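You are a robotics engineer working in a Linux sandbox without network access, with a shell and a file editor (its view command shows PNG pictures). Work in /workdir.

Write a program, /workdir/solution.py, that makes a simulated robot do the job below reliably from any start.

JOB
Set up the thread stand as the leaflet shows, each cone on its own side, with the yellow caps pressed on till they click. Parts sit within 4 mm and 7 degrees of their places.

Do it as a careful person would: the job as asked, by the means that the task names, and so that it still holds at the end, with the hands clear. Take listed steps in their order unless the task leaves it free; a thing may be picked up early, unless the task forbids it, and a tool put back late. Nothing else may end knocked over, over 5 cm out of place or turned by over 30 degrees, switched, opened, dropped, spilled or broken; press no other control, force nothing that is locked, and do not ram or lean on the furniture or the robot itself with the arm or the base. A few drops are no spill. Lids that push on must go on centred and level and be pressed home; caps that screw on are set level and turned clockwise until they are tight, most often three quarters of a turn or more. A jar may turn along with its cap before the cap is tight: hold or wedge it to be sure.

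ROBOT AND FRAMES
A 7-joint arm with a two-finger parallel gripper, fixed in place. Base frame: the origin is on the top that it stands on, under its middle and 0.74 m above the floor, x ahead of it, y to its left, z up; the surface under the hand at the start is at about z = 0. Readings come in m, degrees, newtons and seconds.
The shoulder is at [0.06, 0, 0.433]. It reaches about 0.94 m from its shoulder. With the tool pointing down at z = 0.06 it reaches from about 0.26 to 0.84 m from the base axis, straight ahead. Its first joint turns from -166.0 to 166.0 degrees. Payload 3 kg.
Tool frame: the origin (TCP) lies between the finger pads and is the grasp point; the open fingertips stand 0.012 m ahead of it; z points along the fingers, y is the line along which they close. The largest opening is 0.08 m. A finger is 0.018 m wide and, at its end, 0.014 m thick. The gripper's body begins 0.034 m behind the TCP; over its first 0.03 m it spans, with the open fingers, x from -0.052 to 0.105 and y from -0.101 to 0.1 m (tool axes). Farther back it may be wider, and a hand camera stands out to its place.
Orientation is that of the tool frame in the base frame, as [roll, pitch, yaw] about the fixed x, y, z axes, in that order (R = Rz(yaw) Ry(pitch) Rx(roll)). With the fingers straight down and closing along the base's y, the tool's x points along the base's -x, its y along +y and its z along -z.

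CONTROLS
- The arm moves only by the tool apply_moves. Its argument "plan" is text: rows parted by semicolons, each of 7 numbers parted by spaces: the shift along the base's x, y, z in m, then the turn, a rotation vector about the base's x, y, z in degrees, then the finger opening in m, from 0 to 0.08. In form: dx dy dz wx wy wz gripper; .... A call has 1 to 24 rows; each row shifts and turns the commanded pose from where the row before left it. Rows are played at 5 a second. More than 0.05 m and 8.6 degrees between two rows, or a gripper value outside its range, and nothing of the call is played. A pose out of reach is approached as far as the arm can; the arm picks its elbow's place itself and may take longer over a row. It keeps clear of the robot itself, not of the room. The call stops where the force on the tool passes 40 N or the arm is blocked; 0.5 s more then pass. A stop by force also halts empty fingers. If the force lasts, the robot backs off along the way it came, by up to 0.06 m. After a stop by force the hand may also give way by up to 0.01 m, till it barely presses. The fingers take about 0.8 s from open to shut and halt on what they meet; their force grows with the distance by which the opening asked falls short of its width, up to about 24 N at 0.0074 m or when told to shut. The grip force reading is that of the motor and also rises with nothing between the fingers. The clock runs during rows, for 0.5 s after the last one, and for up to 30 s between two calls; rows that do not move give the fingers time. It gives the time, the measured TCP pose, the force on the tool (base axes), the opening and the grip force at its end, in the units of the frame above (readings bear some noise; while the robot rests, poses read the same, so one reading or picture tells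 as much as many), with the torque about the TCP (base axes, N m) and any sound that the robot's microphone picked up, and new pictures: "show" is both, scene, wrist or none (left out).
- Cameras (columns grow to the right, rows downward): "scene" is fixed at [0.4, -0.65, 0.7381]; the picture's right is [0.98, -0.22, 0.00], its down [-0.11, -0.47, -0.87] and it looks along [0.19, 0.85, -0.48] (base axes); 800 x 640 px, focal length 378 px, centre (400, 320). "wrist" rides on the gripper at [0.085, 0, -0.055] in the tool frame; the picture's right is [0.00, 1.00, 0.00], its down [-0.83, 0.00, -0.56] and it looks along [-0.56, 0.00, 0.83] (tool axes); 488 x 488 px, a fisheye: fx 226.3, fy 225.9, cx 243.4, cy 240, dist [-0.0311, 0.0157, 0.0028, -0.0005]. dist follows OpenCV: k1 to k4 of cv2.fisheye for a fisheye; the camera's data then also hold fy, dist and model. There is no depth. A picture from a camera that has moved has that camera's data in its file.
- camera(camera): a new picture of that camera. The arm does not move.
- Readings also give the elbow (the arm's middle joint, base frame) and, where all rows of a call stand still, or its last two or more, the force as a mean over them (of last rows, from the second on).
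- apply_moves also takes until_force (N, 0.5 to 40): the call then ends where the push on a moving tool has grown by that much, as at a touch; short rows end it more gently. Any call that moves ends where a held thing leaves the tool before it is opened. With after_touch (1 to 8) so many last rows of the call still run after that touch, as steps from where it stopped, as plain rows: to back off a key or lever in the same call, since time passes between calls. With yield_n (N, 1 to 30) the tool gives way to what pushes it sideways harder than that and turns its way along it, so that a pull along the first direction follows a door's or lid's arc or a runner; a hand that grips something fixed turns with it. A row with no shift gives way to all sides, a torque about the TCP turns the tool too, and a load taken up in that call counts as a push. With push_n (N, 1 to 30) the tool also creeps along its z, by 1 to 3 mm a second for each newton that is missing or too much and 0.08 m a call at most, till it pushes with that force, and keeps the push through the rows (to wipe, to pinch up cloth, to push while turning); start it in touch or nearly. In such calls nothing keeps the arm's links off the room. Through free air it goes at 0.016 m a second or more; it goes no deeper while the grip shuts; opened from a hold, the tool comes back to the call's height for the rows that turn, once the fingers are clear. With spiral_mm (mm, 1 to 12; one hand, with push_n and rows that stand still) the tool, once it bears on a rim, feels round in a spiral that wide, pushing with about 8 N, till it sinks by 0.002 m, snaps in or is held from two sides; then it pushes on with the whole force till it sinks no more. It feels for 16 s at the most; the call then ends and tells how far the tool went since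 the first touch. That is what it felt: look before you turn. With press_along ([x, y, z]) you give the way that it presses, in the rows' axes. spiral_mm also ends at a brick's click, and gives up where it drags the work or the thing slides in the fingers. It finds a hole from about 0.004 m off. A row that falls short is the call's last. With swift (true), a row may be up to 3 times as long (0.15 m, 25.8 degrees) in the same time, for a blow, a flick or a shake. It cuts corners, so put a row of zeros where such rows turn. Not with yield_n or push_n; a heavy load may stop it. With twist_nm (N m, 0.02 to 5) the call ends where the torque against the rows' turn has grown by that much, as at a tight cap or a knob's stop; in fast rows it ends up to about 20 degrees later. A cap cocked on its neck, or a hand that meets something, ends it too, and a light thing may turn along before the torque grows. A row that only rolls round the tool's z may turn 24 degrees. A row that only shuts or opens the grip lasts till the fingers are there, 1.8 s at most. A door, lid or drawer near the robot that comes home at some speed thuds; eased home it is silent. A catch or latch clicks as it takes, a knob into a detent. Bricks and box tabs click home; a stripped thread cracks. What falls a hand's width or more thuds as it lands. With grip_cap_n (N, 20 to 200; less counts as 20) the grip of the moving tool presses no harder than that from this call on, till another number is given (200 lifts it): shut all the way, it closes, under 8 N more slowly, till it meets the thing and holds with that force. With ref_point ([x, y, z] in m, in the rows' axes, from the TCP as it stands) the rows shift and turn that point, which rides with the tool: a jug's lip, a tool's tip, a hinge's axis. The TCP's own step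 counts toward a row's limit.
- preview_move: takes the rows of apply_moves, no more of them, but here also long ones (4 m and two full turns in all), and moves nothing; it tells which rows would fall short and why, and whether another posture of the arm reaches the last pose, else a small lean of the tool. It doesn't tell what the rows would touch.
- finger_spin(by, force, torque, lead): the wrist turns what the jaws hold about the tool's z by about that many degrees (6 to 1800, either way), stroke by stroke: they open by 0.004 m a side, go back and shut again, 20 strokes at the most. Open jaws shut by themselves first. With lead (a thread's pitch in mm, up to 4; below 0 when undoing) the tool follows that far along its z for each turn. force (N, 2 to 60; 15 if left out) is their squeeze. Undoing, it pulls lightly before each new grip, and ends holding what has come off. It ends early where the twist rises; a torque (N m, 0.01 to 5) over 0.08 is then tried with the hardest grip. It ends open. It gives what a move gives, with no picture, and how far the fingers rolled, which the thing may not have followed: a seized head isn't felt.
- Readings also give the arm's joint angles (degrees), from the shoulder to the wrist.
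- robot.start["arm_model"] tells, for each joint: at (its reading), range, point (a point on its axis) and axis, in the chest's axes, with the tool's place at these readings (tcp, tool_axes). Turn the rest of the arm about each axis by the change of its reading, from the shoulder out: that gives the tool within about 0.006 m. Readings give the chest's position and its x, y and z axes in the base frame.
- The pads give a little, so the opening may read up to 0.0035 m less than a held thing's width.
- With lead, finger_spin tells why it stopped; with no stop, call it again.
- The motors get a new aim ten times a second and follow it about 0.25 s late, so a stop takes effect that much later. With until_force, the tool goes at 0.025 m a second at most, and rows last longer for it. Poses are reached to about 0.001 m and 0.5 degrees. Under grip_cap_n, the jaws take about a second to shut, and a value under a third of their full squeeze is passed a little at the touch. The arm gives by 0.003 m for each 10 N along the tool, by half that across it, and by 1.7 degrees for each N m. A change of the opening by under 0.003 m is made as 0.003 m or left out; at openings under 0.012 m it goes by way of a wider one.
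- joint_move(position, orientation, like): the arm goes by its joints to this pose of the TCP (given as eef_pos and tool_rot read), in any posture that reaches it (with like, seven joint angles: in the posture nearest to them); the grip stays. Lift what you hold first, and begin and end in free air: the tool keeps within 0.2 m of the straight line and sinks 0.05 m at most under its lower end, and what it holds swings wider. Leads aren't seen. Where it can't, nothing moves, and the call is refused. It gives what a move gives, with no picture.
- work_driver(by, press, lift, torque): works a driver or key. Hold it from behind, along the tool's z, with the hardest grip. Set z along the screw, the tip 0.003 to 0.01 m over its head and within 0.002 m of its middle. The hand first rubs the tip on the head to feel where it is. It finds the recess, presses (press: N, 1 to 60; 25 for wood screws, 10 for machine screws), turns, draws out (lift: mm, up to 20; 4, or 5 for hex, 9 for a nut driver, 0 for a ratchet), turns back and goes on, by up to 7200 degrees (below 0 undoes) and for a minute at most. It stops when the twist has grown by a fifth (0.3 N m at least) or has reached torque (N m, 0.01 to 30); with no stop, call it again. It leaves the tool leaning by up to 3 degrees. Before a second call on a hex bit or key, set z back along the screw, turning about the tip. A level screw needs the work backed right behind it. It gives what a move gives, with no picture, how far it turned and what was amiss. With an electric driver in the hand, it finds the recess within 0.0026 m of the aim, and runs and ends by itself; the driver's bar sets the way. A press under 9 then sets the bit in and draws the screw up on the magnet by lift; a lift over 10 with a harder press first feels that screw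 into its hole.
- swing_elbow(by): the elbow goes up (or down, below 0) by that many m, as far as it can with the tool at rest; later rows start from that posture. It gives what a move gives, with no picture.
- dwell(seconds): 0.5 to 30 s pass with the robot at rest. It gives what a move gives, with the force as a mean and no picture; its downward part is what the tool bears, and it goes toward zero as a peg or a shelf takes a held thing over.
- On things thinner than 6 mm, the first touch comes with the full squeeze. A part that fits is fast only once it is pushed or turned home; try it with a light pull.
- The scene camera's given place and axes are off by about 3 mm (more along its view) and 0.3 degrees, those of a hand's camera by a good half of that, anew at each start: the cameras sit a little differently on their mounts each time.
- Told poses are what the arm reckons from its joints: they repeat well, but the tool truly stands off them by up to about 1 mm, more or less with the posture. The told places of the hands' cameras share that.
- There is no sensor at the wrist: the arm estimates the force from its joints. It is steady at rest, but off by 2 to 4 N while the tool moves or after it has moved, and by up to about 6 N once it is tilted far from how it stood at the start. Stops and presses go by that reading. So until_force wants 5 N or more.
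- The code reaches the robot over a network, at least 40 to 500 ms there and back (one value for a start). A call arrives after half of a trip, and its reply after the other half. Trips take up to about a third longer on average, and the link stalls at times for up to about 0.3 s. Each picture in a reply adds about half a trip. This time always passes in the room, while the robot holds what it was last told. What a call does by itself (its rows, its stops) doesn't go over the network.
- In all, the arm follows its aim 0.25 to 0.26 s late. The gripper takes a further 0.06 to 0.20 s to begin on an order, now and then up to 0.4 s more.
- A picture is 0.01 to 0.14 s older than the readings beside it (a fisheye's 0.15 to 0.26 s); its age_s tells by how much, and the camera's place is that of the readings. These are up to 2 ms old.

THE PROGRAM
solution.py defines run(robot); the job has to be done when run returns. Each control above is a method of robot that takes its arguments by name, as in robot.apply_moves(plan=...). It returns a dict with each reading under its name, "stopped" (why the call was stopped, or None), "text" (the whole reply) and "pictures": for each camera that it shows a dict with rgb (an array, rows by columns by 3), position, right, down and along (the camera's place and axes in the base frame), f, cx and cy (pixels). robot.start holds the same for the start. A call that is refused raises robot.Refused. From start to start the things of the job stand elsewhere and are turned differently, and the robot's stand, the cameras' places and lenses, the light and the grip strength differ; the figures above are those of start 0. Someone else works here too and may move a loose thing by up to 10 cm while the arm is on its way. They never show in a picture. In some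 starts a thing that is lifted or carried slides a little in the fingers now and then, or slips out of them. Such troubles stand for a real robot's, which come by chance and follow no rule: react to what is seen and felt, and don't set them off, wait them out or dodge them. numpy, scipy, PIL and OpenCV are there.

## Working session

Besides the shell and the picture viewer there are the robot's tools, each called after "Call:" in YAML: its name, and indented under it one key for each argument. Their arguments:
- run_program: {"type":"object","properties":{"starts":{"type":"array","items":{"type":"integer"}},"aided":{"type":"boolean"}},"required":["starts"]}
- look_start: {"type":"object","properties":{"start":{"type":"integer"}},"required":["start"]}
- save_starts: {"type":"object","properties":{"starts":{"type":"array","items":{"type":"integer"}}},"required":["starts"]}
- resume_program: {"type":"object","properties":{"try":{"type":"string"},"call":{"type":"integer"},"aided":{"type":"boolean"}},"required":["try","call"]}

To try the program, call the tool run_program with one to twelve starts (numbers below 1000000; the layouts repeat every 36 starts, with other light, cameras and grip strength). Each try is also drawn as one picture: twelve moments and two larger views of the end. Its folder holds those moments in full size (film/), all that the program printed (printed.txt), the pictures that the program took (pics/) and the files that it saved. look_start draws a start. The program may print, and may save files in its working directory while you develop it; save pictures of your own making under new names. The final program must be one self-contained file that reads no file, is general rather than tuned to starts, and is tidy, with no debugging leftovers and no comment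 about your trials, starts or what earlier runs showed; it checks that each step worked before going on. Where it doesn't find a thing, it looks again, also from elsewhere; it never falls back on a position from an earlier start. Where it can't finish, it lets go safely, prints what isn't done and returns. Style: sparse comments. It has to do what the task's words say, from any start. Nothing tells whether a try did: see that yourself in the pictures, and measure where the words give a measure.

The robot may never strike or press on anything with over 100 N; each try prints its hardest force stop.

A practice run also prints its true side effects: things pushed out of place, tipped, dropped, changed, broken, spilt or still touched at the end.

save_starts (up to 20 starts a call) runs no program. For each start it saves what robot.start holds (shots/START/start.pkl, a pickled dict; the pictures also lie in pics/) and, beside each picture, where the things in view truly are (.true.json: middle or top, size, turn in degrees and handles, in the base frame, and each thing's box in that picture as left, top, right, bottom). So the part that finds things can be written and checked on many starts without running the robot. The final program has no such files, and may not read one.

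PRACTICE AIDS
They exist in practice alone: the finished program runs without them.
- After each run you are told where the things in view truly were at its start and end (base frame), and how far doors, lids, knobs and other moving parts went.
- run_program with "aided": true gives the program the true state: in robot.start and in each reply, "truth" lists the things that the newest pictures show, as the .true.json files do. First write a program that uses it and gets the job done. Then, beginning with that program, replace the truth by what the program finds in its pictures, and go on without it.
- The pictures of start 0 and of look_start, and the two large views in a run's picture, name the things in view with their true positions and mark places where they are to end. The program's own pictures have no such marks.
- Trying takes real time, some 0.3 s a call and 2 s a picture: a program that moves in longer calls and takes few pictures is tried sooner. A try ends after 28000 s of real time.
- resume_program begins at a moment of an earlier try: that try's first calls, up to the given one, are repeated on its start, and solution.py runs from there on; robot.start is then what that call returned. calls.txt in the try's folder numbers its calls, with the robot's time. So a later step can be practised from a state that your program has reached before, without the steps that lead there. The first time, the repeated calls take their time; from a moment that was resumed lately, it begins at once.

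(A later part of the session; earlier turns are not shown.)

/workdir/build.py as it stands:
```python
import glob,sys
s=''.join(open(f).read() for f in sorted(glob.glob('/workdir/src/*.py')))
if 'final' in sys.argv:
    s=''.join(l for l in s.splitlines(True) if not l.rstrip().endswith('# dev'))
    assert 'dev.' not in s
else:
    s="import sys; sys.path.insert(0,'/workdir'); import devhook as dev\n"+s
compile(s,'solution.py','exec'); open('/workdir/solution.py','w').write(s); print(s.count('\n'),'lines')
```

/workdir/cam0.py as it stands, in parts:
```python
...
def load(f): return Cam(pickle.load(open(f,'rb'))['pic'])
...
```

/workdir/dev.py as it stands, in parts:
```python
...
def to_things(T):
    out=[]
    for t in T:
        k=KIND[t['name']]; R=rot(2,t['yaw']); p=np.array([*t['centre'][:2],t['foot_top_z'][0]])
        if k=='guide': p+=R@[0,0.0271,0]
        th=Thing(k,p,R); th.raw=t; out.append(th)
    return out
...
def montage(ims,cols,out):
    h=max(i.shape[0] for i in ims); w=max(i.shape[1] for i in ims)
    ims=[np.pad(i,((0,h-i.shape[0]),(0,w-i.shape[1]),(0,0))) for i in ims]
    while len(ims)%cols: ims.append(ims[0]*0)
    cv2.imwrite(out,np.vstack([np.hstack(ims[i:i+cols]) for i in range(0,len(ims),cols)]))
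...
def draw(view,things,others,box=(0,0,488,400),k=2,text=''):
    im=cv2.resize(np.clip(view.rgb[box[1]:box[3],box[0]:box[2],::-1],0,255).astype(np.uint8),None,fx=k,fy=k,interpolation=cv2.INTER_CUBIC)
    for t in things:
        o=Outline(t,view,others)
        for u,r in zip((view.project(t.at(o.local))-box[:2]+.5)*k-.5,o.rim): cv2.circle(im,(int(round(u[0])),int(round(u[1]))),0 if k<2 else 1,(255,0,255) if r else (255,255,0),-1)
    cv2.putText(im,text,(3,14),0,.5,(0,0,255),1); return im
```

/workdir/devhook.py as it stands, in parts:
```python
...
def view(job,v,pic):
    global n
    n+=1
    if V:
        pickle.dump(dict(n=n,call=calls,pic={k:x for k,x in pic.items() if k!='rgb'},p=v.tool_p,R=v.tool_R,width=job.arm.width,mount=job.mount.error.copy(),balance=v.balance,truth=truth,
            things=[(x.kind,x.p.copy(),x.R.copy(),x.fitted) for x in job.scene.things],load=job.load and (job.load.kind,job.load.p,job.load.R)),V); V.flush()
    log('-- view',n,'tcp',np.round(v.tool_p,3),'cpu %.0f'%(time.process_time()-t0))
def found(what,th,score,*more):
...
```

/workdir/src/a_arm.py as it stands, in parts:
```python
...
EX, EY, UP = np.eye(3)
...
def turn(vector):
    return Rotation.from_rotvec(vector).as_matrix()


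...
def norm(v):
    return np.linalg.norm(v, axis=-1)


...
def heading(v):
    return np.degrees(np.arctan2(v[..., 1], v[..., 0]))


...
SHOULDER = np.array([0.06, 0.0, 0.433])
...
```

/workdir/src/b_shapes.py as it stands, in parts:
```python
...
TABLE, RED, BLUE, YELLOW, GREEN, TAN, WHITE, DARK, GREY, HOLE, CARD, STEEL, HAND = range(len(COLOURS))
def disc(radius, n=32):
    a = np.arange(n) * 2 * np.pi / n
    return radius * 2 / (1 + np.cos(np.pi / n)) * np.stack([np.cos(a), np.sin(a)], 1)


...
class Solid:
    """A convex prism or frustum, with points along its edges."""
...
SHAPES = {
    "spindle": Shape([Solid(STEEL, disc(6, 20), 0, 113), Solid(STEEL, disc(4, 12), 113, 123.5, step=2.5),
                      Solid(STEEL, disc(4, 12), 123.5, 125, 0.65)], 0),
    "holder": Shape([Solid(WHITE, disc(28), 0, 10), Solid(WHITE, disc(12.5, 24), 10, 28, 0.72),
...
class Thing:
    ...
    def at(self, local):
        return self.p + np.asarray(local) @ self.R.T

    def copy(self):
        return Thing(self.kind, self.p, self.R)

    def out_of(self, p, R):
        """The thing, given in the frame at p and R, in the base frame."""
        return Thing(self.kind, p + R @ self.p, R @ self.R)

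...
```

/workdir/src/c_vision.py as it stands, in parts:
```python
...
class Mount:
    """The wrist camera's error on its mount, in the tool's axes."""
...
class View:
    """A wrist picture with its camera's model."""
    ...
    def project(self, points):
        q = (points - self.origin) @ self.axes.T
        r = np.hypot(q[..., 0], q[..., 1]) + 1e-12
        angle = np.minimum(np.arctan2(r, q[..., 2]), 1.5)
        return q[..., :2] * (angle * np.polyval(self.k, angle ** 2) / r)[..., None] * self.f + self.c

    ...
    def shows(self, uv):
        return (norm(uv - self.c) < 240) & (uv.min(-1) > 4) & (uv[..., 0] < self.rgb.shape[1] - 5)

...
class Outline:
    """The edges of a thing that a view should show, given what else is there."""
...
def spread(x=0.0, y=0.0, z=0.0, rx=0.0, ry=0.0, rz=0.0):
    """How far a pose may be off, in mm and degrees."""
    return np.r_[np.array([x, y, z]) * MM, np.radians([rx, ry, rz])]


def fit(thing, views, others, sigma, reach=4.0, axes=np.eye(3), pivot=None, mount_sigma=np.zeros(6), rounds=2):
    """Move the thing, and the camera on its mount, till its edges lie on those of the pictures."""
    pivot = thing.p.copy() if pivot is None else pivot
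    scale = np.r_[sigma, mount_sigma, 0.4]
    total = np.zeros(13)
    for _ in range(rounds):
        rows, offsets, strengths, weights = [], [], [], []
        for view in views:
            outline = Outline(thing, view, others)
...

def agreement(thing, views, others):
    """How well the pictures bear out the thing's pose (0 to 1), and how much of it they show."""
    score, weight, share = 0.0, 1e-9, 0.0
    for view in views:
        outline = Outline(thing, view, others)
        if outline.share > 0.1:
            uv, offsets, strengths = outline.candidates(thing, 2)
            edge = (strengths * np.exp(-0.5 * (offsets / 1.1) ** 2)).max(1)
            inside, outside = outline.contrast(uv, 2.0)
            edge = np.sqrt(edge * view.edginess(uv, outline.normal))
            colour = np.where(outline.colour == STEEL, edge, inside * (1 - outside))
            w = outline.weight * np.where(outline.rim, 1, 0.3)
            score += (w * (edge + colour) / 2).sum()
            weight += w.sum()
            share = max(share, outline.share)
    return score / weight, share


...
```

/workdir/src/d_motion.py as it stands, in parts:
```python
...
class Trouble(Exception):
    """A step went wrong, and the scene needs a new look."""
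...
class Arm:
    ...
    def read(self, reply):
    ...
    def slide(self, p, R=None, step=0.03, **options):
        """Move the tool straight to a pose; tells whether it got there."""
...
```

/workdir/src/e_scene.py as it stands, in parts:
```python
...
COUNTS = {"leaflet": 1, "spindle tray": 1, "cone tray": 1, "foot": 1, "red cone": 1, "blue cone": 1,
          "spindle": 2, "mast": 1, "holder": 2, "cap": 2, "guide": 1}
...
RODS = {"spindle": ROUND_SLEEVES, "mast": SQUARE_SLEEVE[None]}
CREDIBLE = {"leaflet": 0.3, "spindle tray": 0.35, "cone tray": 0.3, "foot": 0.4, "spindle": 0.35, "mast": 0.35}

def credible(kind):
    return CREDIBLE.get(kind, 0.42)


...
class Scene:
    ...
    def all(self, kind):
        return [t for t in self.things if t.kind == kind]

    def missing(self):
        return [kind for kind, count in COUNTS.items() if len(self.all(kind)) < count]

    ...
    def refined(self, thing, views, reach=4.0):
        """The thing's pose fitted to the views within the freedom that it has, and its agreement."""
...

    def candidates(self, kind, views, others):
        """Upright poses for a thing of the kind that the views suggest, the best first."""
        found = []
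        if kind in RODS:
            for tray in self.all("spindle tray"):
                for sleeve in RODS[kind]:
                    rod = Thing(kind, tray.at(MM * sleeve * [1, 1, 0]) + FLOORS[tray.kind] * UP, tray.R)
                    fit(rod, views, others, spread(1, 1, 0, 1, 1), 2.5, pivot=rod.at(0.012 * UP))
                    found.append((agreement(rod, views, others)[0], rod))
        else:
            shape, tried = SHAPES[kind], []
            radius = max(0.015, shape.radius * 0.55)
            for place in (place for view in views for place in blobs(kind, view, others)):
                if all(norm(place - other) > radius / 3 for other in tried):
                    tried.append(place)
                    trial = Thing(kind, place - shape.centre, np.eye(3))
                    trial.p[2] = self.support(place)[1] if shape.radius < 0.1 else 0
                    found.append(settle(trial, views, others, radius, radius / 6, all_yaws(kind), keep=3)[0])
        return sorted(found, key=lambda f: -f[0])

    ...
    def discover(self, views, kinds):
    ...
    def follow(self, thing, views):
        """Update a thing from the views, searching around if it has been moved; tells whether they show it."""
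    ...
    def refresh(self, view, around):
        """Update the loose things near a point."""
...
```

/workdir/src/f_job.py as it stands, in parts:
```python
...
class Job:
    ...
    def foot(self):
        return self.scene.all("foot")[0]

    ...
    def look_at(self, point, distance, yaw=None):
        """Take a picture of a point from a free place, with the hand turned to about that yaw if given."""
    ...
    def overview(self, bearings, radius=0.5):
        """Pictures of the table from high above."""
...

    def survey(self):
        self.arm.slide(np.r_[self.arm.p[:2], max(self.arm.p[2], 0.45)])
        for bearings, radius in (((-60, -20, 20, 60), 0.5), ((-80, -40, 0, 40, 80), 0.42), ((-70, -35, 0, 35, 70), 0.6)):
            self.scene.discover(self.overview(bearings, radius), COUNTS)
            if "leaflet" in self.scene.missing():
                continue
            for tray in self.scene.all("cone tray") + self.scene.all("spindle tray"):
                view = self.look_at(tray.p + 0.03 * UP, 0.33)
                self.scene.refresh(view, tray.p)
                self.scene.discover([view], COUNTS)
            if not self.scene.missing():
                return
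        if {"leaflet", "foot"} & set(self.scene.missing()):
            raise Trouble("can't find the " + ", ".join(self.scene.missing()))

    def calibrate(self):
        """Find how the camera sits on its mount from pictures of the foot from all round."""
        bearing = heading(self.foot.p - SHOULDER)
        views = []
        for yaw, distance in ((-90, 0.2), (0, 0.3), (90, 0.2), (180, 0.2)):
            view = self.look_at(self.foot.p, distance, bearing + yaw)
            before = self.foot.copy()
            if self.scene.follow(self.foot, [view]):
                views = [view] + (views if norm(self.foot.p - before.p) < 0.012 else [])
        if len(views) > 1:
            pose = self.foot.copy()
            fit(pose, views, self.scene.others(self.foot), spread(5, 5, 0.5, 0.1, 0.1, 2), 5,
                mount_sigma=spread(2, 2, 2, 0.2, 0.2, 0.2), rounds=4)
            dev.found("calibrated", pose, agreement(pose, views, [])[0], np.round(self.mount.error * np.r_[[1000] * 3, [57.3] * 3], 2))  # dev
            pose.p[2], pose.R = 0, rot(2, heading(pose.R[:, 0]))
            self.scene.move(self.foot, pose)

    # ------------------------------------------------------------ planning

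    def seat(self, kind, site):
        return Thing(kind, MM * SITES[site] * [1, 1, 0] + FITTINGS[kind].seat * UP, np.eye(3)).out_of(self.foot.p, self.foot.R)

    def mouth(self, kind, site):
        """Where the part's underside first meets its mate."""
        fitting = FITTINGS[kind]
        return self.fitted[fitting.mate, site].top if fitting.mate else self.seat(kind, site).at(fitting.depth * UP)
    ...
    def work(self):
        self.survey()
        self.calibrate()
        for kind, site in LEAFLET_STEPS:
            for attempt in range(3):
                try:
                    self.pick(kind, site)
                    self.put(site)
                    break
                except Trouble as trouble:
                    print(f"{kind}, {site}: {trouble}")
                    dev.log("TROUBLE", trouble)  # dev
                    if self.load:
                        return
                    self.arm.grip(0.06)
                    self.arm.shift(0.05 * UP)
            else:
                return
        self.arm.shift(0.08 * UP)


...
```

```bash
cd /workdir; cat runs/009_start17/log.txt | cut -c1-130 | head -230
```

```text
   1.6 c1 travel 1 [-60. -10.  -0. 123.  -0.  67.  -0.]
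   4.0 c3 -- view 1 tcp [ 0.31  -0.433  0.48 ] cpu 0
   4.0 c3 travel 1 [-20. -10.  -0. 123.  -0.  67.  -0.]
   7.0 c5 -- view 2 tcp [ 0.53  -0.171  0.48 ] cpu 0
   7.0 c5 travel 1 [ 20. -10.   0. 123.   0.  67.   0.]
   9.6 c7 -- view 3 tcp [0.53  0.171 0.48 ] cpu 0
   9.6 c7 travel 1 [ 60. -10.   0. 123.   0.  67.   0.]
  12.4 c9 -- view 4 tcp [0.31  0.433 0.48 ] cpu 0
  12.4 c9    discover leaflet 0.79 at 489 -555 132 lean 0.0 True
  12.4 c9    discover leaflet 0.48 at 1198 -136 132 lean 0.0 False
  12.4 c9    discover leaflet 0.48 at 1198 -136 132 lean 0.0 False
  12.4 c9    discover leaflet 0.36 at 1198 -543 132 lean 0.0 False
  12.4 c9    discover leaflet 0.36 at 1198 -255 132 lean 0.0 False
  12.4 c9    discover leaflet 0.29 at 778 218 132 lean 0.0 False
  12.4 c9    discover leaflet 0.21 at 167 -891 132 lean 0.0 False
  12.4 c9    discover leaflet 0.16 at 1119 -645 132 lean 0.0 False
  12.4 c9    discover spindle tray 0.79 at 710 -268 14 lean 0.0 True
  12.4 c9    discover spindle tray 0.33 at -205 -1038 14 lean 0.0 False
  12.4 c9    discover spindle tray 0.04 at 489 43 14 lean 0.0 False
  12.4 c9    discover cone tray 0.72 at 212 -277 7 lean 0.0 True
  12.4 c9    discover cone tray 0.33 at 49 846 7 lean 0.0 False
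  12.4 c9    discover cone tray 0.29 at 280 832 7 lean 0.0 False
  12.4 c9    discover cone tray 0.23 at 484 -346 7 lean 0.0 False
  12.4 c9    discover cone tray 0.22 at 755 837 7 lean 0.0 False
  12.4 c9    discover cone tray 0.22 at 866 713 7 lean 0.0 False
  12.4 c9    discover cone tray 0.16 at 865 557 7 lean 0.0 False
  12.4 c9    discover cone tray 0.14 at 1103 125 7 lean 0.0 False
  12.4 c9    discover foot 0.64 err  -1.8  -0.5   0.0 yaw  0.6 lean 0.0/0 True
  12.4 c9    discover foot 0.20 err -305.1  34.9   0.0 yaw -91.1 lean 0.0/0 False
  12.4 c9    discover foot 0.12 err 226.1 1118.1   0.0 yaw 55.5 lean 0.0/0 False
  12.4 c9    discover foot 0.10 err 258.5 1099.5   0.0 yaw -11.4 lean 0.0/0 False
  12.4 c9    discover foot 0.05 err 293.0 414.3   0.0 yaw -16.7 lean 0.0/0 False
  12.4 c9    discover red cone 0.92 err  -0.6   1.3   0.0 lean 0.0/0 True
  12.4 c9    discover red cone 0.92 err  -0.6   1.4   0.0 lean 0.0/0 False
  12.4 c9    discover red cone 0.27 err -264.9 1099.0  -4.0 lean 0.0/0 False
  12.4 c9    discover blue cone 0.78 err  -0.3   1.4   0.0 lean 0.0/0 True
  12.4 c9    discover blue cone 0.09 err 615.1 537.8  -4.0 lean 0.0/0 False
  12.4 c9    discover spindle 0.29 err  -1.3   0.1  -0.5 lean 0.2/0 False
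  12.4 c9    discover spindle 0.27 err  -2.8  -0.3  -0.5 lean 1.3/0 False
  12.4 c9    discover mast 0.50 err  -1.7   0.5  -0.5 yaw  0.1 lean 0.5/0 True
  12.4 c9    discover holder 0.60 err  -2.1  -0.3   0.0 lean 0.0/0 True
  12.4 c9    discover holder 0.58 err  -1.9  -1.1   0.0 lean 0.0/0 True
  12.4 c9    discover holder 0.37 err 371.0 153.0  -4.0 lean 0.0/0 False
  12.4 c9    discover holder 0.25 err -1047.5 1184.6  -4.0 lean 0.0/0 False
  12.4 c9    discover holder 0.20 err -42.9 -682.9  -4.0 lean 0.0/0 False
  12.4 c9    discover holder 0.19 err -59.9 698.0  -4.0 lean 0.0/0 False
  12.4 c9    discover holder 0.17 err -839.9 682.3  -4.0 lean 0.0/0 False
  12.4 c9    discover holder 0.16 err -506.9 -544.8  -4.0 lean 0.0/0 False
  12.4 c9    discover holder 0.16 err -867.5 767.8  -4.0 lean 0.0/0 False
  12.4 c9    discover holder 0.15 err -436.3 439.5  -4.0 lean 0.0/0 False
  12.4 c9    discover holder 0.12 err -27.9 761.2  -4.0 lean 0.0/0 False
  12.4 c9    discover holder 0.03 err  97.1 -194.2  -4.0 lean 0.0/0 False
  12.4 c9    discover cap 0.92 err  -0.2   1.5  -0.5 lean 0.0/0 True
  12.4 c9    discover cap 0.89 err  -0.2   1.8  -0.5 lean 0.0/0 True
  12.4 c9    discover cap 0.89 err  -0.1   1.8  -0.5 lean 0.0/0 False
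  12.4 c9    discover cap 0.15 err 831.7  84.4  -4.5 lean 0.0/0 False
  12.4 c9    discover guide 0.54 err  -0.9   1.3  -0.5 yaw  0.4 lean 0.0/0 True
  12.4 c9 travel 1 [   8.  -65.  -76.  159.  -68.   71. -134.]
  28.1 c11 -- view 5 tcp [ 0.226 -0.301  0.285] cpu 11
  28.1 c11    follow cone tray 0.71 err   1.9  -1.4   0.0 yaw  0.5 lean 0.0/0
  28.1 c11    follow red cone 0.93 err   1.2  -1.5   0.0 lean 0.0/0
  28.1 c11    follow blue cone 0.92 err   2.5  -1.2   0.0 lean 0.0/0
  28.1 c11    follow cap 0.96 err   2.4  -1.6  -0.5 lean 0.0/0
  28.1 c11    follow cap 0.91 err   2.2  -1.8  -0.5 lean 0.0/0
  28.1 c11    follow guide 0.61 err   2.1  -1.4  -0.5 yaw  0.6 lean 0.0/0
  28.1 c11    discover spindle 0.00 err  -0.6  -0.7  -0.5 lean 0.0/0 False
  28.1 c11    discover spindle 0.00 err  -0.6   0.3  -0.5 lean 0.0/0 False
  28.1 c11 travel 1 [-25.  35.   0.  90.  -0.  55. -85.]
  32.7 c13 -- view 6 tcp [ 0.696 -0.292  0.285] cpu 11
  32.7 c13    follow spindle tray 0.82 err  -0.6  -1.8   0.0 yaw  0.3 lean 0.0/0
  32.7 c13    follow mast 0.43 err  -0.0  -1.7  -0.5 yaw  0.0 lean 0.5/0
  32.7 c13    follow holder 0.88 err  -0.6  -1.8  -0.0 lean 0.0/0
  32.7 c13    follow holder 0.82 err  -0.3  -2.5  -0.0 lean 0.0/0
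  32.7 c13    discover spindle 0.33 err  -0.1  -1.8  -0.5 lean 0.1/0 False
  32.7 c13    discover spindle 0.31 err   0.5  -2.4  -0.5 lean 0.7/0 False
  32.7 c13 travel 1 [-80. -24.   0. 136.   0.  68.   0.]
  36.4 c15 -- view 7 tcp [ 0.132 -0.413  0.48 ] cpu 11
  36.4 c15 travel 1 [-40. -24.   0. 136.   0.  68.   0.]
  39.2 c17 -- view 8 tcp [ 0.381 -0.27   0.48 ] cpu 11
  39.2 c17 travel 1 [  0. -24.   0. 136.   0.  68.   0.]
  42.0 c19 -- view 9 tcp [ 0.48 -0.    0.48] cpu 11
  42.0 c19 travel 1 [ 40. -24.  -0. 136.  -0.  68.  -0.]
  44.9 c21 -- view 10 tcp [0.382 0.27  0.48 ] cpu 12
  44.9 c21 travel 1 [ 80. -24.  -0. 136.  -0.  68.  -0.]
  47.6 c23 -- view 11 tcp [0.133 0.414 0.48 ] cpu 12
  47.6 c23    discover spindle 0.33 err  -1.5  -1.0  -0.5 lean 0.9/0 False
  47.6 c23    discover spindle 0.32 err  -0.8  -1.1  -0.5 lean 0.5/0 False
  47.6 c23 travel 1 [   6.  -65.  -76.  159.  -68.   71. -106.]
  51.9 c25 -- view 12 tcp [ 0.216 -0.307  0.285] cpu 12
  51.9 c25    follow cone tray 0.71 err   0.9  -1.6   0.0 yaw  0.5 lean 0.0/0
  51.9 c25    follow red cone 0.95 err   0.5  -1.6   0.0 lean 0.0/0
  51.9 c25    follow blue cone 0.91 err   1.8  -1.4   0.0 lean 0.0/0
  51.9 c25    follow cap 0.96 err   1.2  -1.9  -0.5 lean 0.0/0
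  51.9 c25    follow cap 0.94 err   1.0  -2.1  -0.5 lean 0.0/0
  51.9 c25    follow guide 0.60 err   1.1  -1.5  -0.5 yaw  0.6 lean 0.0/0
  51.9 c25    discover spindle 0.00 err  -0.3  -2.4  -0.5 lean 0.0/0 False
  51.9 c25    discover spindle 0.00 err  -0.3  -1.7  -0.5 lean 0.0/0 False
  51.9 c25 travel 1 [-24.  33.  -0.  93.  -0.  54. -54.]
  56.5 c27 -- view 13 tcp [ 0.686 -0.283  0.285] cpu 12
  56.5 c27    follow spindle tray 0.83 err  -1.0  -1.0   0.0 yaw  0.2 lean 0.0/0
  56.5 c27    follow mast 0.35 err  -0.5  -1.4  -0.5 yaw -0.6 lean 0.5/0
  56.5 c27      search mast 0.36 err  -0.3  -1.5  -0.5 yaw  0.2 lean 0.4/0
  56.5 c27    follow holder 0.83 err  -1.0  -1.2  -0.0 lean 0.0/0
  56.5 c27    follow holder 0.74 err  -1.0  -1.9  -0.0 lean 0.0/0
  56.5 c27    discover spindle 0.45 err  -0.3  -1.2  -0.5 lean 0.3/0 True
  56.5 c27    discover spindle 0.33 err   0.2  -2.3  -0.5 lean 0.7/0 False
  56.5 c27 travel 1 [-70.   7.  -0. 102.   0.  71.  -0.]
  60.0 c29 -- view 14 tcp [ 0.265 -0.564  0.48 ] cpu 13
  60.0 c29 travel 1 [-35.   7.  -0. 102.  -0.  71.   0.]
  64.1 c31 -- view 15 tcp [ 0.552 -0.344  0.48 ] cpu 13
  64.1 c31 travel 1 [  0.   7.   0. 102.   0.  71.   0.]
  68.2 c33 -- view 16 tcp [0.66 0.   0.48] cpu 13
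  68.2 c33 travel 1 [ 35.   7.   0. 102.   0.  71.  -0.]
  72.2 c35 -- view 17 tcp [0.552 0.344 0.48 ] cpu 13
  72.2 c35 travel 1 [ 70.   7.   0. 102.  -0.  71.   0.]
  74.9 c37 -- view 18 tcp [0.265 0.564 0.48 ] cpu 13
  74.9 c37    discover spindle 0.33 err  -1.4   0.3  -0.5 lean 1.1/0 False
  74.9 c37    discover spindle 0.00 err  -0.8  -1.0  -0.5 lean 0.0/0 False
  74.9 c37 travel 1 [   6.  -65.  -76.  159.  -68.   71. -106.]
  79.6 c39 -- view 19 tcp [ 0.214 -0.308  0.285] cpu 13
  79.6 c39    follow cone tray 0.71 err   0.8  -1.5  -0.0 yaw  0.5 lean 0.0/0
  79.6 c39    follow red cone 0.95 err   0.5  -1.6   0.0 lean 0.0/0
  79.6 c39    follow blue cone 0.92 err   1.7  -1.3   0.0 lean 0.0/0
  79.6 c39    follow cap 0.96 err   1.0  -2.1  -0.5 lean 0.0/0
  79.6 c39    follow cap 0.94 err   1.0  -2.1  -0.5 lean 0.0/0
  79.6 c39    follow guide 0.58 err   0.9  -1.6  -0.5 yaw  0.6 lean 0.0/0
  79.6 c39    discover spindle 0.00 err  -0.8  -1.7  -0.5 lean 0.0/0 False
  79.6 c39    discover spindle 0.00 err  -0.8  -1.0  -0.5 lean 0.0/0 False
  79.6 c39 travel 1 [-24.  33.  -0.  94.  -0.  54. -54.]
  84.2 c41 -- view 20 tcp [ 0.686 -0.283  0.285] cpu 13
  84.2 c41    follow spindle tray 0.83 err  -1.1  -1.1   0.0 yaw  0.3 lean 0.0/0
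  84.2 c41    follow spindle 0.47 err  -0.2  -1.4  -0.5 lean 0.5/0
  84.2 c41    follow mast 0.35 err  -0.7  -1.3  -0.5 yaw  0.2 lean 0.4/0
  84.2 c41      search mast 0.35 err  -0.5  -1.4  -0.5 yaw  0.3 lean 0.3/0
  84.2 c41    follow holder 0.83 err  -1.1  -1.2  -0.0 lean 0.0/0
  84.2 c41    follow holder 0.76 err  -0.9  -1.8  -0.0 lean 0.0/0
  84.2 c41    discover spindle 0.31 err  -0.1  -2.0  -0.5 lean 0.6/0 False
  84.2 c41    discover spindle 0.00 err   0.2  -1.3  -0.5 lean 0.7/0 False
  84.2 c41 travel 2 [-37.  26.  -0. 136.  -0.  18.  88.]
  90.8 c44 -- view 21 tcp [ 0.458 -0.297  0.133] cpu 14
  90.8 c44    follow foot 0.64 err   0.9  -0.3   0.0 yaw  0.2 lean 0.0/0
  90.8 c44 travel 1 [-35.  10.   0. 141.   0.  29.   0.]
  94.4 c46 -- view 22 tcp [ 0.456 -0.273  0.227] cpu 14
  94.4 c46    follow foot 0.70 err  -1.0  -0.6   0.0 yaw  0.2 lean 0.0/0
  94.4 c46 travel 1 [-33.  26.  -0. 136.   0.  18. -88.]
  98.2 c48 -- view 23 tcp [ 0.478 -0.27   0.133] cpu 14
  98.2 c48    follow foot 0.67 err  -0.7  -1.1   0.0 yaw  0.6 lean 0.0/0
  98.2 c48 travel 1 [ -35.   25.   -0.  139.    0.   16. -180.]
 102.0 c50 -- view 24 tcp [ 0.455 -0.275  0.133] cpu 14
 102.0 c50    follow foot 0.65 err   1.4  -0.1   0.0 yaw  0.4 lean 0.0/0
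 102.0 c50    calibrated foot 0.71 err   0.1  -0.7   0.1 yaw  0.4 lean 0.1/0 [-2.49 -0.06  1.53 -0.01  0.23 -0.1 ]
 102.0 c50 pick spindle left cost 0.33 tilt 0 14
 103.0 c51 travel 3 [-27.  48.   0.  78.  -0.  54. -58.]
 109.6 c55 -- view 25 tcp [ 0.712 -0.339  0.214] cpu 15
 109.6 c55    follow spindle tray 0.83 err  -0.2  -0.5   0.0 yaw  0.3 lean 0.0/0
 109.6 c55    follow spindle 0.62 err   0.8  -0.3  -0.5 lean 0.7/0
 109.6 c55    follow mast 0.70 err   1.2  -0.6  -0.6 yaw  1.8 lean 0.7/0
 109.6 c55    follow holder 0.83 err  -0.0  -0.8  -0.0 lean 0.0/0
 109.6 c55    follow holder 0.73 err  -0.6  -1.9  -0.0 lean 0.0/0
 109.6 c55    aim spindle 0.00 err   0.8  -0.3  -0.5 lean 0.7/0
 113.7 c57 -- view 26 tcp [ 0.712 -0.338  0.149] cpu 15
 113.7 c57    follow spindle tray 0.81 err   0.2  -0.5   0.0 yaw  0.4 lean 0.0/0
 113.7 c57    follow spindle 0.67 err   1.5  -0.1  -0.5 lean 0.9/0
 113.7 c57    follow mast 0.64 err   1.9  -0.5  -0.8 yaw  0.8 lean 0.5/0
 113.7 c57    follow holder 0.79 err  -0.5  -1.9  -0.0 lean 0.0/0
 113.7 c57    aim spindle 0.00 err   1.2  -0.2  -0.3 lean 0.7/0
 117.0 c59 -- view 27 tcp [ 0.712 -0.338  0.104] cpu 15
 117.0 c59    between spindle 0.57 err   1.4  -0.0  -0.4 lean 1.1/0
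 118.2 c60 gripped 0.0119 in tool [  0.2  -0.5 100. ]
 120.5 c62 -- view 28 tcp [ 0.712 -0.337  0.154] cpu 15
 120.5 c62    held spindle 0.70 err   1.5   0.3  -1.1 lean 0.3/0
 120.5 c62 load [ -1.7  -1.  100.8] [ 0.005  0.001 -1.   ] 0.0119
 120.5 c62 put spindle left cost 0.1 yaw 0
 120.5 c62 travel 3 [-30.  25.   0. 130.  -1.  25. -58.]
 126.3 c66 -- view 29 tcp [ 0.523 -0.267  0.164] cpu 15
 126.3 c66    held spindle 0.54 err   1.7   0.6  -0.4 lean 0.1/0
 126.3 c66 load [ -1.9  -0.6 100.4] [ 0.005  0.001 -1.   ] 0.0119
 126.3 c66    follow spindle tray 0.77 err   0.3   0.2   0.0 yaw  0.3 lean 0.0/0
 126.3 c66    follow foot 0.73 err   0.2  -0.5   0.0 yaw  0.5 lean 0.0/0
 126.3 c66    follow mast 0.60 err   0.2  -0.5  -0.9 yaw -3.9 lean 0.8/0
 128.9 c68 -- view 30 tcp [ 0.523 -0.267  0.138] cpu 15
 128.9 c68    held spindle 0.49 err   1.6  -0.4  -0.9 lean 0.2/0
 128.9 c68 load [ -1.7  -1.1 100.5] [ 0.003  0.001 -1.   ] 0.0119
 128.9 c68    follow foot 0.70 err   0.7  -0.6   0.0 yaw  0.3 lean 0.0/0
 131.5 c70 entered 10.4 of 0.018000000000000002 short 0.0 [1.  1.2 1.3]
 133.1 c71    stopped: stopped in row 3: the force on the tool changed by as much as was asked; the commanded pose now lies on the
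 133.1 c71 down -0.2 [-0.8  0.3  0. ] 0
 137.4 c75 -- view 31 tcp [ 0.524 -0.267  0.2  ] cpu 16
 137.4 c75    follow foot 0.71 err   0.1  -1.6   0.0 yaw  0.1 lean 0.0/0
 137.4 c75    seated spindle 0.32 err   0.7  -0.0  -0.4 lean 0.6/0 [-0.6  1.5  0.1]
 137.4 c75 TROUBLE no spindle is in sight
 139.4 c77 TROUBLE no spindle is in sight
 141.1 c79 TROUBLE no spindle is in sight
```

```bash
cd /workdir; cat >> dev.py <<'E'
def load_run(n):
    d=glob.glob('/workdir/runs/%03d_*'%n)[0]; f=open(d+'/views.pkl','rb'); out={}
    pics=sorted(glob.glob(d+'/pics/*_wrist.png'))
    while True:
        try: m=pickle.load(f)
        except EOFError: break
        out[m['n']]=m
    pics=pics[len(pics)-len(out):] if len(pics)>=len(out) else pics[1:]
    for m,p in zip(out.values(),pics): m['file']=p
    return out
def mkview(m,mount=None):
    if mount is None: mount=Mount(); mount.error=m['mount'].copy()
    pic=dict(m['pic']); pic['rgb']=cv2.imread(m['file'])[...,::-1].copy()
    return View(pic,m['p'],m['R'],m['width'],mount,m['balance'])
def mkthings(m):
    out=[]
    for k,p,R,f in m['things']:
        t=Thing(k,p,R); t.fitted=f; out.append(t)
    return out
E
cat > tmp/t7.py <<'E'
exec(open('dev.py').read())
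M=load_run(9); ims=[]
for n,box in ((6,(120,20,370,270)),(13,(120,20,370,270)),(26,(120,100,370,350)),(27,(120,130,370,380)),(29,(120,130,370,380)),(31,(120,60,370,310))):
    m=M[n]; v=mkview(m); T=mkthings(M[min(n+1,31)])
    if m['load']: T.append(Thing(*M[n+1]['load']).out_of(m['p'],m['R']))
    if n==31: T=mkthings(m)
    ims.append(draw(v,[t for t in T if t.kind in RODS],T,box,2,str(n)))
montage(ims,3,'tmp/a.png')
E
python3 tmp/t7.py
```

```text
(no output)
```

View /workdir/tmp/a.png

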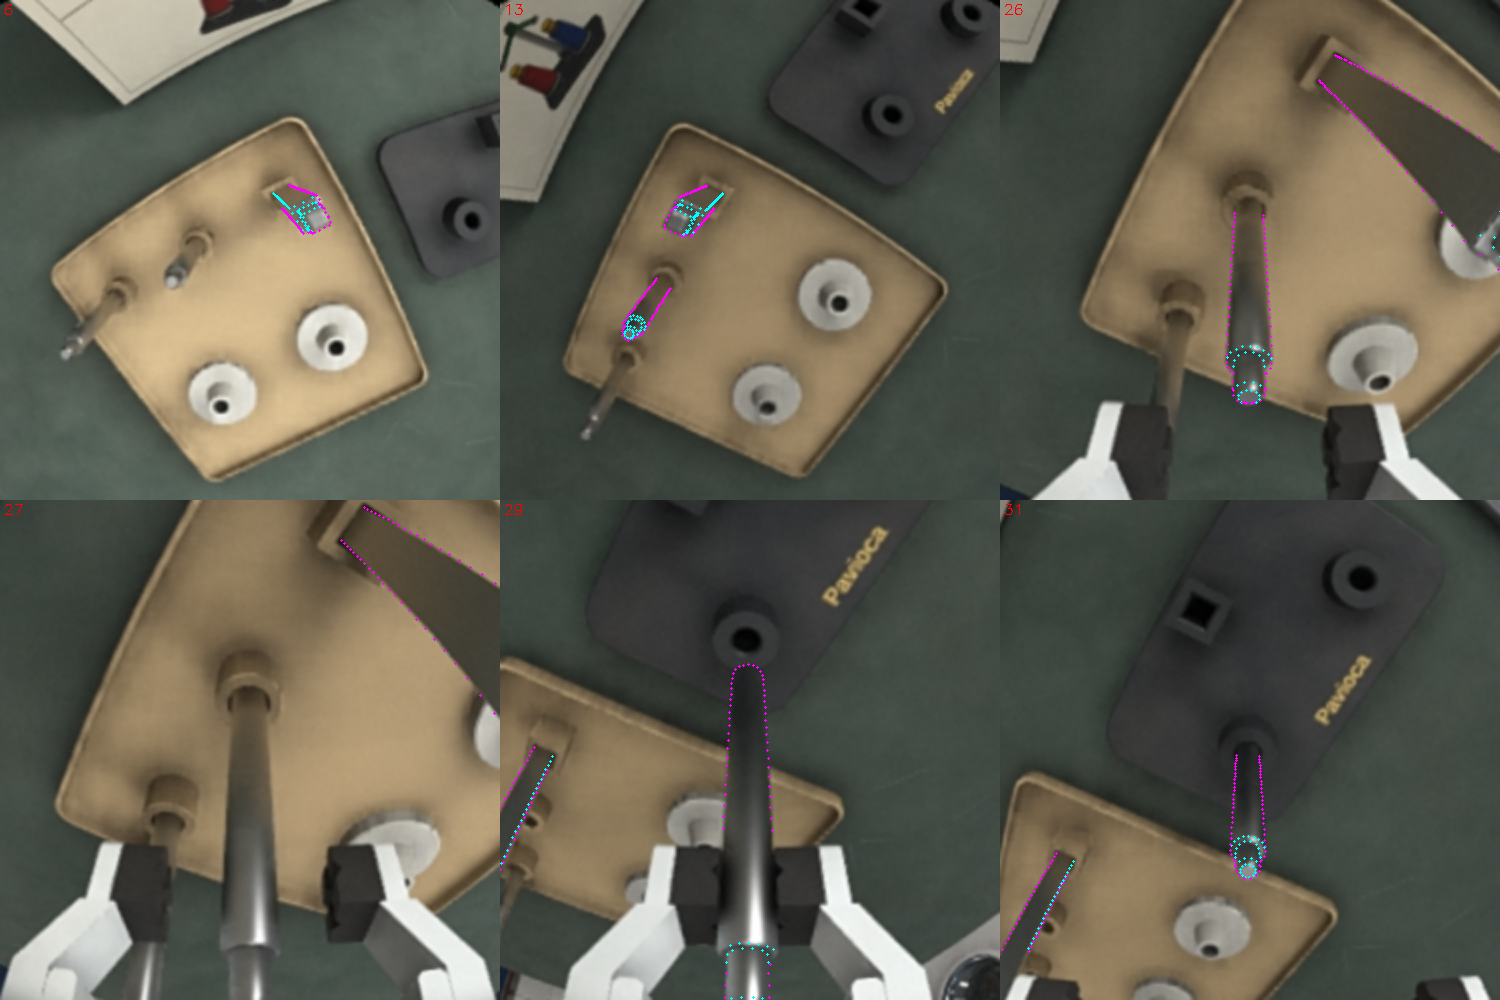

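```bash
cd /workdir; cat > tmp/t8.py <<'E'
exec(open('dev.py').read())
import sys
M=load_run(int(sys.argv[1])); mount=Mount()
use=[n for n in M if not M[n]['load']][:60]
V={n:mkview(M[n],mount) for n in use}
T=mkthings(M[int(sys.argv[2])])
def show(s): print(s,np.round(mount.error*np.r_[[1000]*3,[57.3]*3],2))
for name,ns in (('calib4',range(21,25)),('calib4+survey',[1,2,3,8,9,15,16]+list(range(21,25))),('all',use)):
    mount.error[:]=0; f=[t for t in T if t.kind=='foot'][0].copy()
    vs=[V[n] for n in ns]
    for k in range(2): fit(f,vs,[t for t in T if t.kind!='foot'],spread(5,5,.5,.1,.1,2),5,mount_sigma=spread(2,2,2,.2,.2,.2),rounds=4); show(name+' %s'%np.round(f.p*1000,1))
for kind in ('spindle tray','cone tray'):
    mount.error[:]=0; f=[t for t in T if t.kind==kind][0].copy()
    for k in range(2): fit(f,list(V.values()),[t for t in T if t.kind!=kind],spread(5,5,.5,.1,.1,2),5,mount_sigma=spread(2,2,2,.2,.2,.2),rounds=4); show(kind+' %s'%np.round(f.p*1000,1))
m=M[25]; v=V[25]; print((v.told_origin-m['p'])@m['R'], v.told_axes@m['R'], v.f, v.c, v.k)
mount.error=M[27]['mount']
ims=[]
for n,box in ((26,(200,240,290,330)),(27,(200,305,290,395))):
    v=V[n]; TT=to_things(M[n]['truth']); ims.append(draw(v,[],TT,box,7,str(n))); ims.append(draw(v,[t for t in TT if t.kind in RODS],TT,box,7,str(n)))
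montage(ims,2,'tmp/a.png')
E
python3 tmp/t8.py 9 25
```

```text
calib4 [ 4.691e+02 -2.837e+02  1.000e-01] [-2.46 -0.06  1.53 -0.01  0.23 -0.1 ]
calib4 [ 4.690e+02 -2.836e+02  1.000e-01] [-2.65 -0.16  1.47 -0.    0.29 -0.2 ]
calib4+survey [ 4.690e+02 -2.837e+02  1.000e-01] [-1.66  0.08  1.77  0.03 -0.02 -0.12]
calib4+survey [ 4.690e+02 -2.836e+02  1.000e-01] [-1.67  0.05  1.78  0.03 -0.02 -0.13]
all [ 4.691e+02 -2.836e+02  1.000e-01] [-1.61  0.19  1.83  0.05 -0.03 -0.11]
all [ 4.691e+02 -2.836e+02  1.000e-01] [-1.65  0.2   1.82  0.05 -0.03 -0.11]
spindle tray [ 7.117e+02 -2.686e+02  2.000e-01] [-1.12 -0.12  2.33  0.05 -0.2  -0.06]
spindle tray [ 7.118e+02 -2.686e+02  2.000e-01] [-1.1  -0.19  2.34  0.05 -0.21 -0.06]
cone tray [ 2.145e+02 -2.783e+02  1.000e-01] [-0.81  1.28  2.56  0.15 -0.22 -0.06]
cone tray [ 2.145e+02 -2.783e+02  1.000e-01] [-0.75  1.42  2.58  0.17 -0.23 -0.05]
[ 0.08405735 -0.00083593 -0.05447791] [[-3.67920282e-04  9.99999883e-01 -3.15321065e-04]
 [-8.27828979e-01 -4.81464048e-04 -5.60980347e-01]
 [-5.60980433e-01  5.46358683e-05  8.27829059e-01]] [226.3 225.9] [243.4 240. ] [-5.00e-04  2.80e-03  1.57e-02 -3.11e-02  1.00e+00]
```

View /workdir/tmp/a.png

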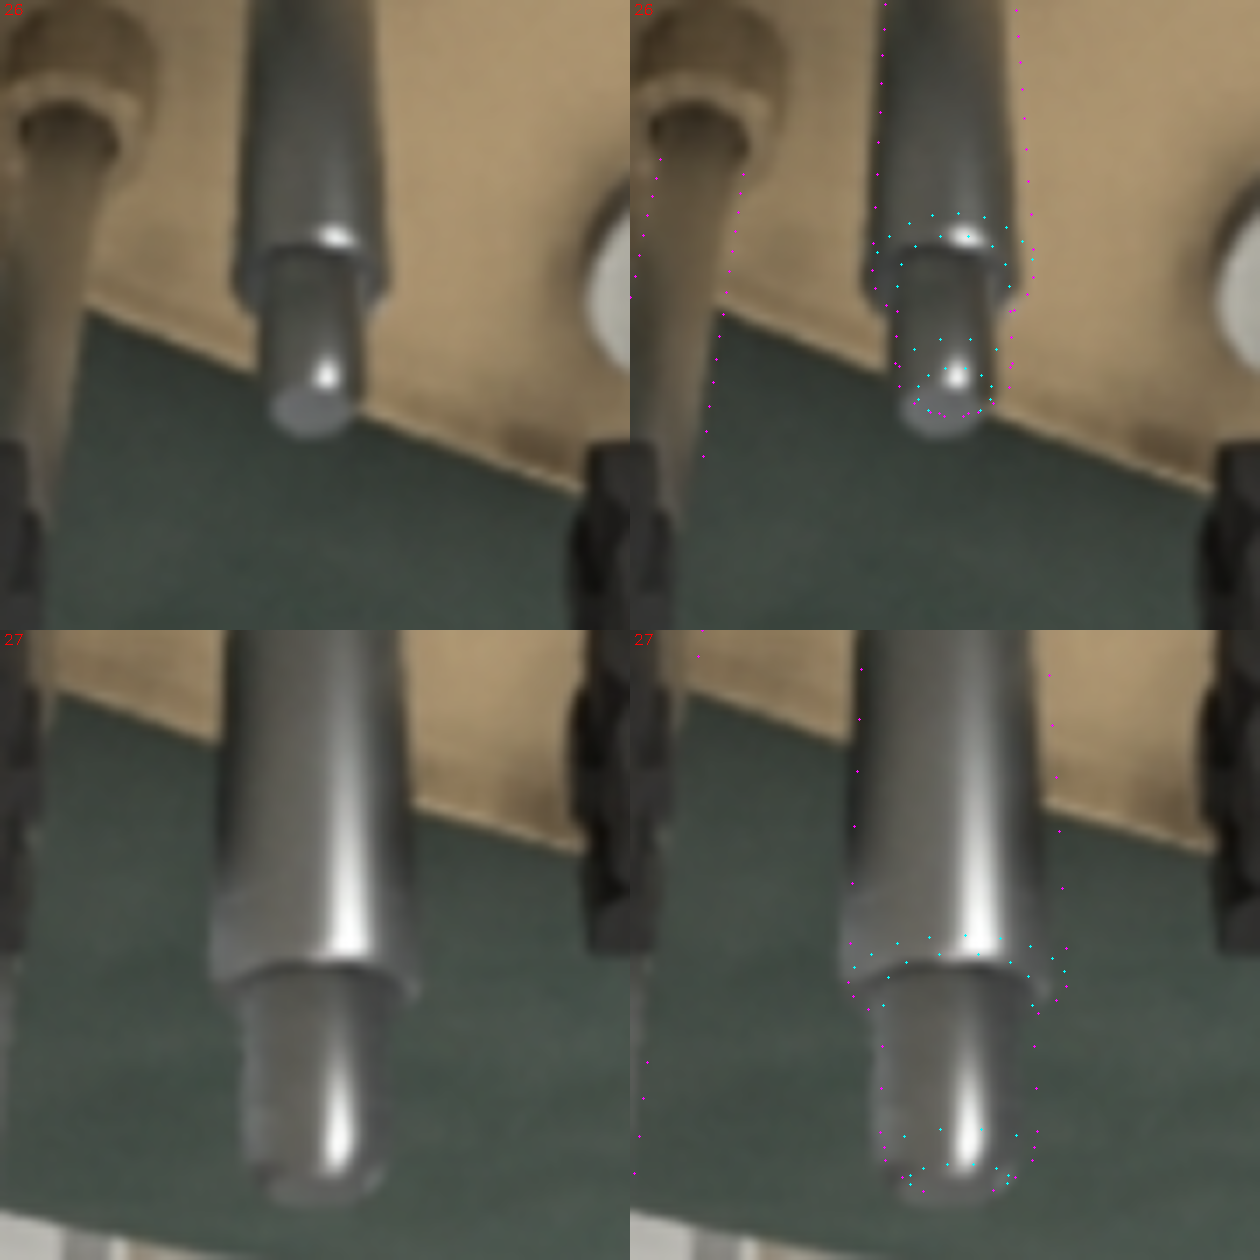

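```bash
cd /workdir; python3 - <<'E'
s=open('src/c_vision.py').read()
a=s.index('def fit(thing'); b=s.index('def agreement')
s=s[:a]+'''def edge_terms(thing, view, others, reach, axes, pivot):
    """Edge candidates around a thing's outline, and how the outline moves with the thing and with the camera."""
    outline = Outline(thing, view, others)
    if not len(outline.index):
        return None
    uv, offsets, strengths = outline.candidates(thing, np.ceil(reach * 1.5))
    points = thing.at(outline.local)
    g = np.stack([((view.project(points + 1e-4 * e) - uv) * outline.normal).sum(1) for e in np.eye(3)], 1) / 1e-4
    of_thing = np.column_stack([g @ axes, np.cross(points - pivot, g) @ axes, outline.rim])
    of_camera = -np.column_stack([g @ view.tool_R, np.cross(points - view.origin, g) @ view.tool_R])
    return of_thing, of_camera, offsets, strengths, outline.weight


def robust_step(J, offsets, strengths, weights, reach, spent):
    """The step, in standard deviations, that best lays the outlines on the candidates."""
    step = np.zeros(J.shape[1])
    for width in np.r_[np.geomspace(reach, 0.7, 7), 0.7, 0.7]:
        odds = strengths * np.exp(-0.5 * ((offsets - (J @ step)[:, None]) / width) ** 2)
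        mass = odds.sum(1)
        target = (odds * offsets).sum(1) / (mass + 1e-9)
        w = weights * mass / (mass + 0.3) / max(width, 1.0) ** 2
        step = np.linalg.solve(J.T @ (J * w[:, None]) + np.eye(len(step)), J.T @ (w * target) - spent)
    return step


def nudge(thing, step, axes, pivot):
    swing = turn(axes @ step[3:6])
    thing.p, thing.R = pivot + swing @ (thing.p - pivot) + axes @ step[:3], swing @ thing.R


def fit(thing, views, others, sigma, reach=4.0, axes=np.eye(3), pivot=None, rounds=2):
    """Move the thing till its edges lie on those of the pictures."""
    pivot = thing.p if pivot is None else pivot
    scale, spent = np.r_[sigma, 0.4], np.zeros(7)
    for _ in range(rounds):
        terms = [t for t in (edge_terms(thing, view, others, reach, axes, pivot) for view in views) if t]
        if not terms:
            return
        J, _, *edges = map(np.concatenate, zip(*terms))
        step = robust_step(J * scale, *edges, reach, spent)
        spent[:6] += step[:6]
        nudge(thing, step * scale, axes, pivot)
        pivot = pivot + axes @ (step * scale)[:3]
        reach = max(reach / 2, 1.5)


def calibrate(mount, sightings, others):
    """Fit the camera's mount along with the places of things, each seen in several views."""
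    count = len(sightings)
    scale = np.concatenate([np.r_[spread(5, 5, 0.3, 0, 0, 2 * bool(t.shape.symmetry)), 0.4] for t, _ in sightings]
                           + [spread(2, 2, 2, 0.2, 0.2, 0.2)])
    spent = np.r_[np.zeros(7 * count), mount.error / scale[-6:]]
    for reach in (5, 3, 1.5):
        rows = []
        for i, (thing, views) in enumerate(sightings):
            for terms in filter(None, (edge_terms(thing, v, others, reach, np.eye(3), thing.middle) for v in views)):
                J = np.zeros((len(terms[0]), len(scale)))
                J[:, 7 * i:7 * i + 7], J[:, -6:] = terms[:2]
                rows.append((J * scale,) + terms[2:])
        step = robust_step(*map(np.concatenate, zip(*rows)), reach, spent)
        spent += step * (np.arange(len(step)) % 7 < 6)
        step *= scale
        for i, (thing, _) in enumerate(sightings):
            nudge(thing, step[7 * i:], np.eye(3), thing.middle)
        mount.error += step[-6:]


'''+s[b:]
open('src/c_vision.py','w').write(s)
s=open('src/b_shapes.py').read()
s=s.replace('''Solid(STEEL, disc(4, 12), 113, 123.5, step=2.5),
                      Solid(STEEL, disc(4, 12), 123.5, 125, 0.65)], 0),''','''Solid(STEEL, disc(4, 12), 113, 124, step=2.5),
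                      Solid(STEEL, disc(4, 12), 124, 125, 0.78)], 0),''')
open('src/b_shapes.py','w').write(s)
s=open('src/e_scene.py').read()
s=s.replace('"spindle": 0.35, "mast": 0.35}','"spindle": 0.18, "mast": 0.22}')
open('src/e_scene.py','w').write(s)
s=open('src/f_job.py').read()
a=s.index('    def survey(self)'); b=s.index('    # ------------------------------------------------------------ planning')
s=s[:a]+'''    def survey(self):
        """Find all things; returns the views that it took."""
        self.arm.slide(np.r_[self.arm.p[:2], max(self.arm.p[2], 0.45)])
        views = []
        for bearings, radius in (((-60, -20, 20, 60), 0.5), ((-80, -40, 0, 40, 80), 0.42), ((-70, -35, 0, 35, 70), 0.6)):
            views += self.overview(bearings, radius)
            self.scene.discover(views[-len(bearings):], COUNTS)
            if "leaflet" in self.scene.missing():
                continue
            for tray in self.scene.all("cone tray") + self.scene.all("spindle tray"):
                views.append(self.look_at(tray.p + 0.03 * UP, 0.3))
                self.scene.refresh(views[-1], tray.p)
                self.scene.discover(views[-1:], COUNTS)
            if not self.scene.missing():
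                break
        if {"leaflet", "foot"} & set(self.scene.missing()):
            raise Trouble("can't find the " + ", ".join(self.scene.missing()))
        return views

    def calibrate(self, views):
        """Find how the camera sits on its mount, with more pictures of the foot from all round."""
        bearing = heading(self.foot.p - SHOULDER)
        for yaw, distance in ((180, 0.2), (90, 0.16), (0, 0.24), (-90, 0.2)):
            views.append(self.look_at(self.foot.p, distance, bearing + yaw))
            self.scene.follow(self.foot, views[-1:])
        sightings = []
        for thing in self.scene.things:
            if thing.kind not in ("leaflet", "spindle", "mast", "guide"):
                seen = [v for v in views if self.scene.shows(thing, v)]
                sightings += [(thing, seen)] if len(seen) > 1 else []
        if sightings:
            calibrate(self.mount, sightings, self.scene.things)
        for thing, seen in sightings:  # dev
            dev.found("calibrated", thing, agreement(thing, seen, self.scene.things)[0], len(seen))  # dev
        dev.log("mount", np.round(self.mount.error * np.r_[[1000] * 3, [57.3] * 3], 2))  # dev

'''+s[b:]
s=s.replace('''        self.survey()
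        self.calibrate()
''','''        self.calibrate(self.survey())
''')
open('src/f_job.py','w').write(s)
s=open('src/e_scene.py').read()
s=s.replace('''    def candidates(self, kind''','''    def shows(self, thing, view):
        """Whether the view shows the thing well, and where it is known to be."""
        if agreement(thing, [view], self.things)[1] < 0.4 or norm(thing.middle - view.origin) > 0.75:
            return False
        score, pose = self.refined(thing, [view])
        return score > credible(thing.kind) and norm(pose.middle - thing.middle) < 0.008

    def candidates(self, kind''')
open('src/e_scene.py','w').write(s)
E
cat > tmp/t8.py <<'E'
exec(open('dev.py').read())
M=load_run(9); mount=Mount()
for ns in ([1,2,3,4,5,6,21,22,23,24],[7,8,9,10,11,12,13,21,22,23,24]):
    mount.error[:]=0; t0=time.time()
    V=[mkview(M[n],mount) for n in ns]; sc=Scene(); sc.things=mkthings(M[24])
    S=[(t,[v for v in V if sc.shows(t,v)]) for t in sc.things if t.kind not in ("leaflet", "spindle", "mast", "guide")]
    calibrate(mount,S,sc.things); print(np.round(mount.error*np.r_[[1000]*3,[57.3]*3],2),[(t.kind,len(v),np.round(t.p*1000,1).tolist()) for t,v in S],time.time()-t0)
E
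python3 tmp/t8.py; python3 build.py
```

```text
[-1.41  0.38  1.77  0.07 -0.11 -0.08] [('spindle tray', 6, [711.5, -268.1, 0.3]), ('cone tray', 6, [214.1, -278.1, 0.2]), ('foot', 9, [469.1, -283.7, 0.2]), ('red cone', 2, [154.8, -343.4, 4.1]), ('blue cone', 5, [264.5, -351.8, 3.8]), ('holder', 5, [661.1, -223.5, 3.9]), ('holder', 4, [761.0, -223.2, 4.0]), ('cap', 6, [290.7, -278.8, 3.6]), ('cap', 3, [141.5, -267.4, 3.9])] 1.7536561489105225
[-1.38  0.31  1.71  0.04 -0.1  -0.07] [('spindle tray', 6, [711.4, -268.2, 0.2]), ('cone tray', 7, [214.3, -278.2, 0.4]), ('foot', 9, [469.1, -283.7, 0.3]), ('red cone', 3, [154.6, -343.1, 4.1]), ('blue cone', 6, [264.4, -351.8, 3.7]), ('holder', 5, [661.1, -223.4, 3.9]), ('holder', 4, [760.7, -223.1, 4.0]), ('cap', 7, [290.5, -278.7, 3.6]), ('cap', 4, [140.9, -267.2, 3.9])] 1.9900600910186768
1368 lines
```

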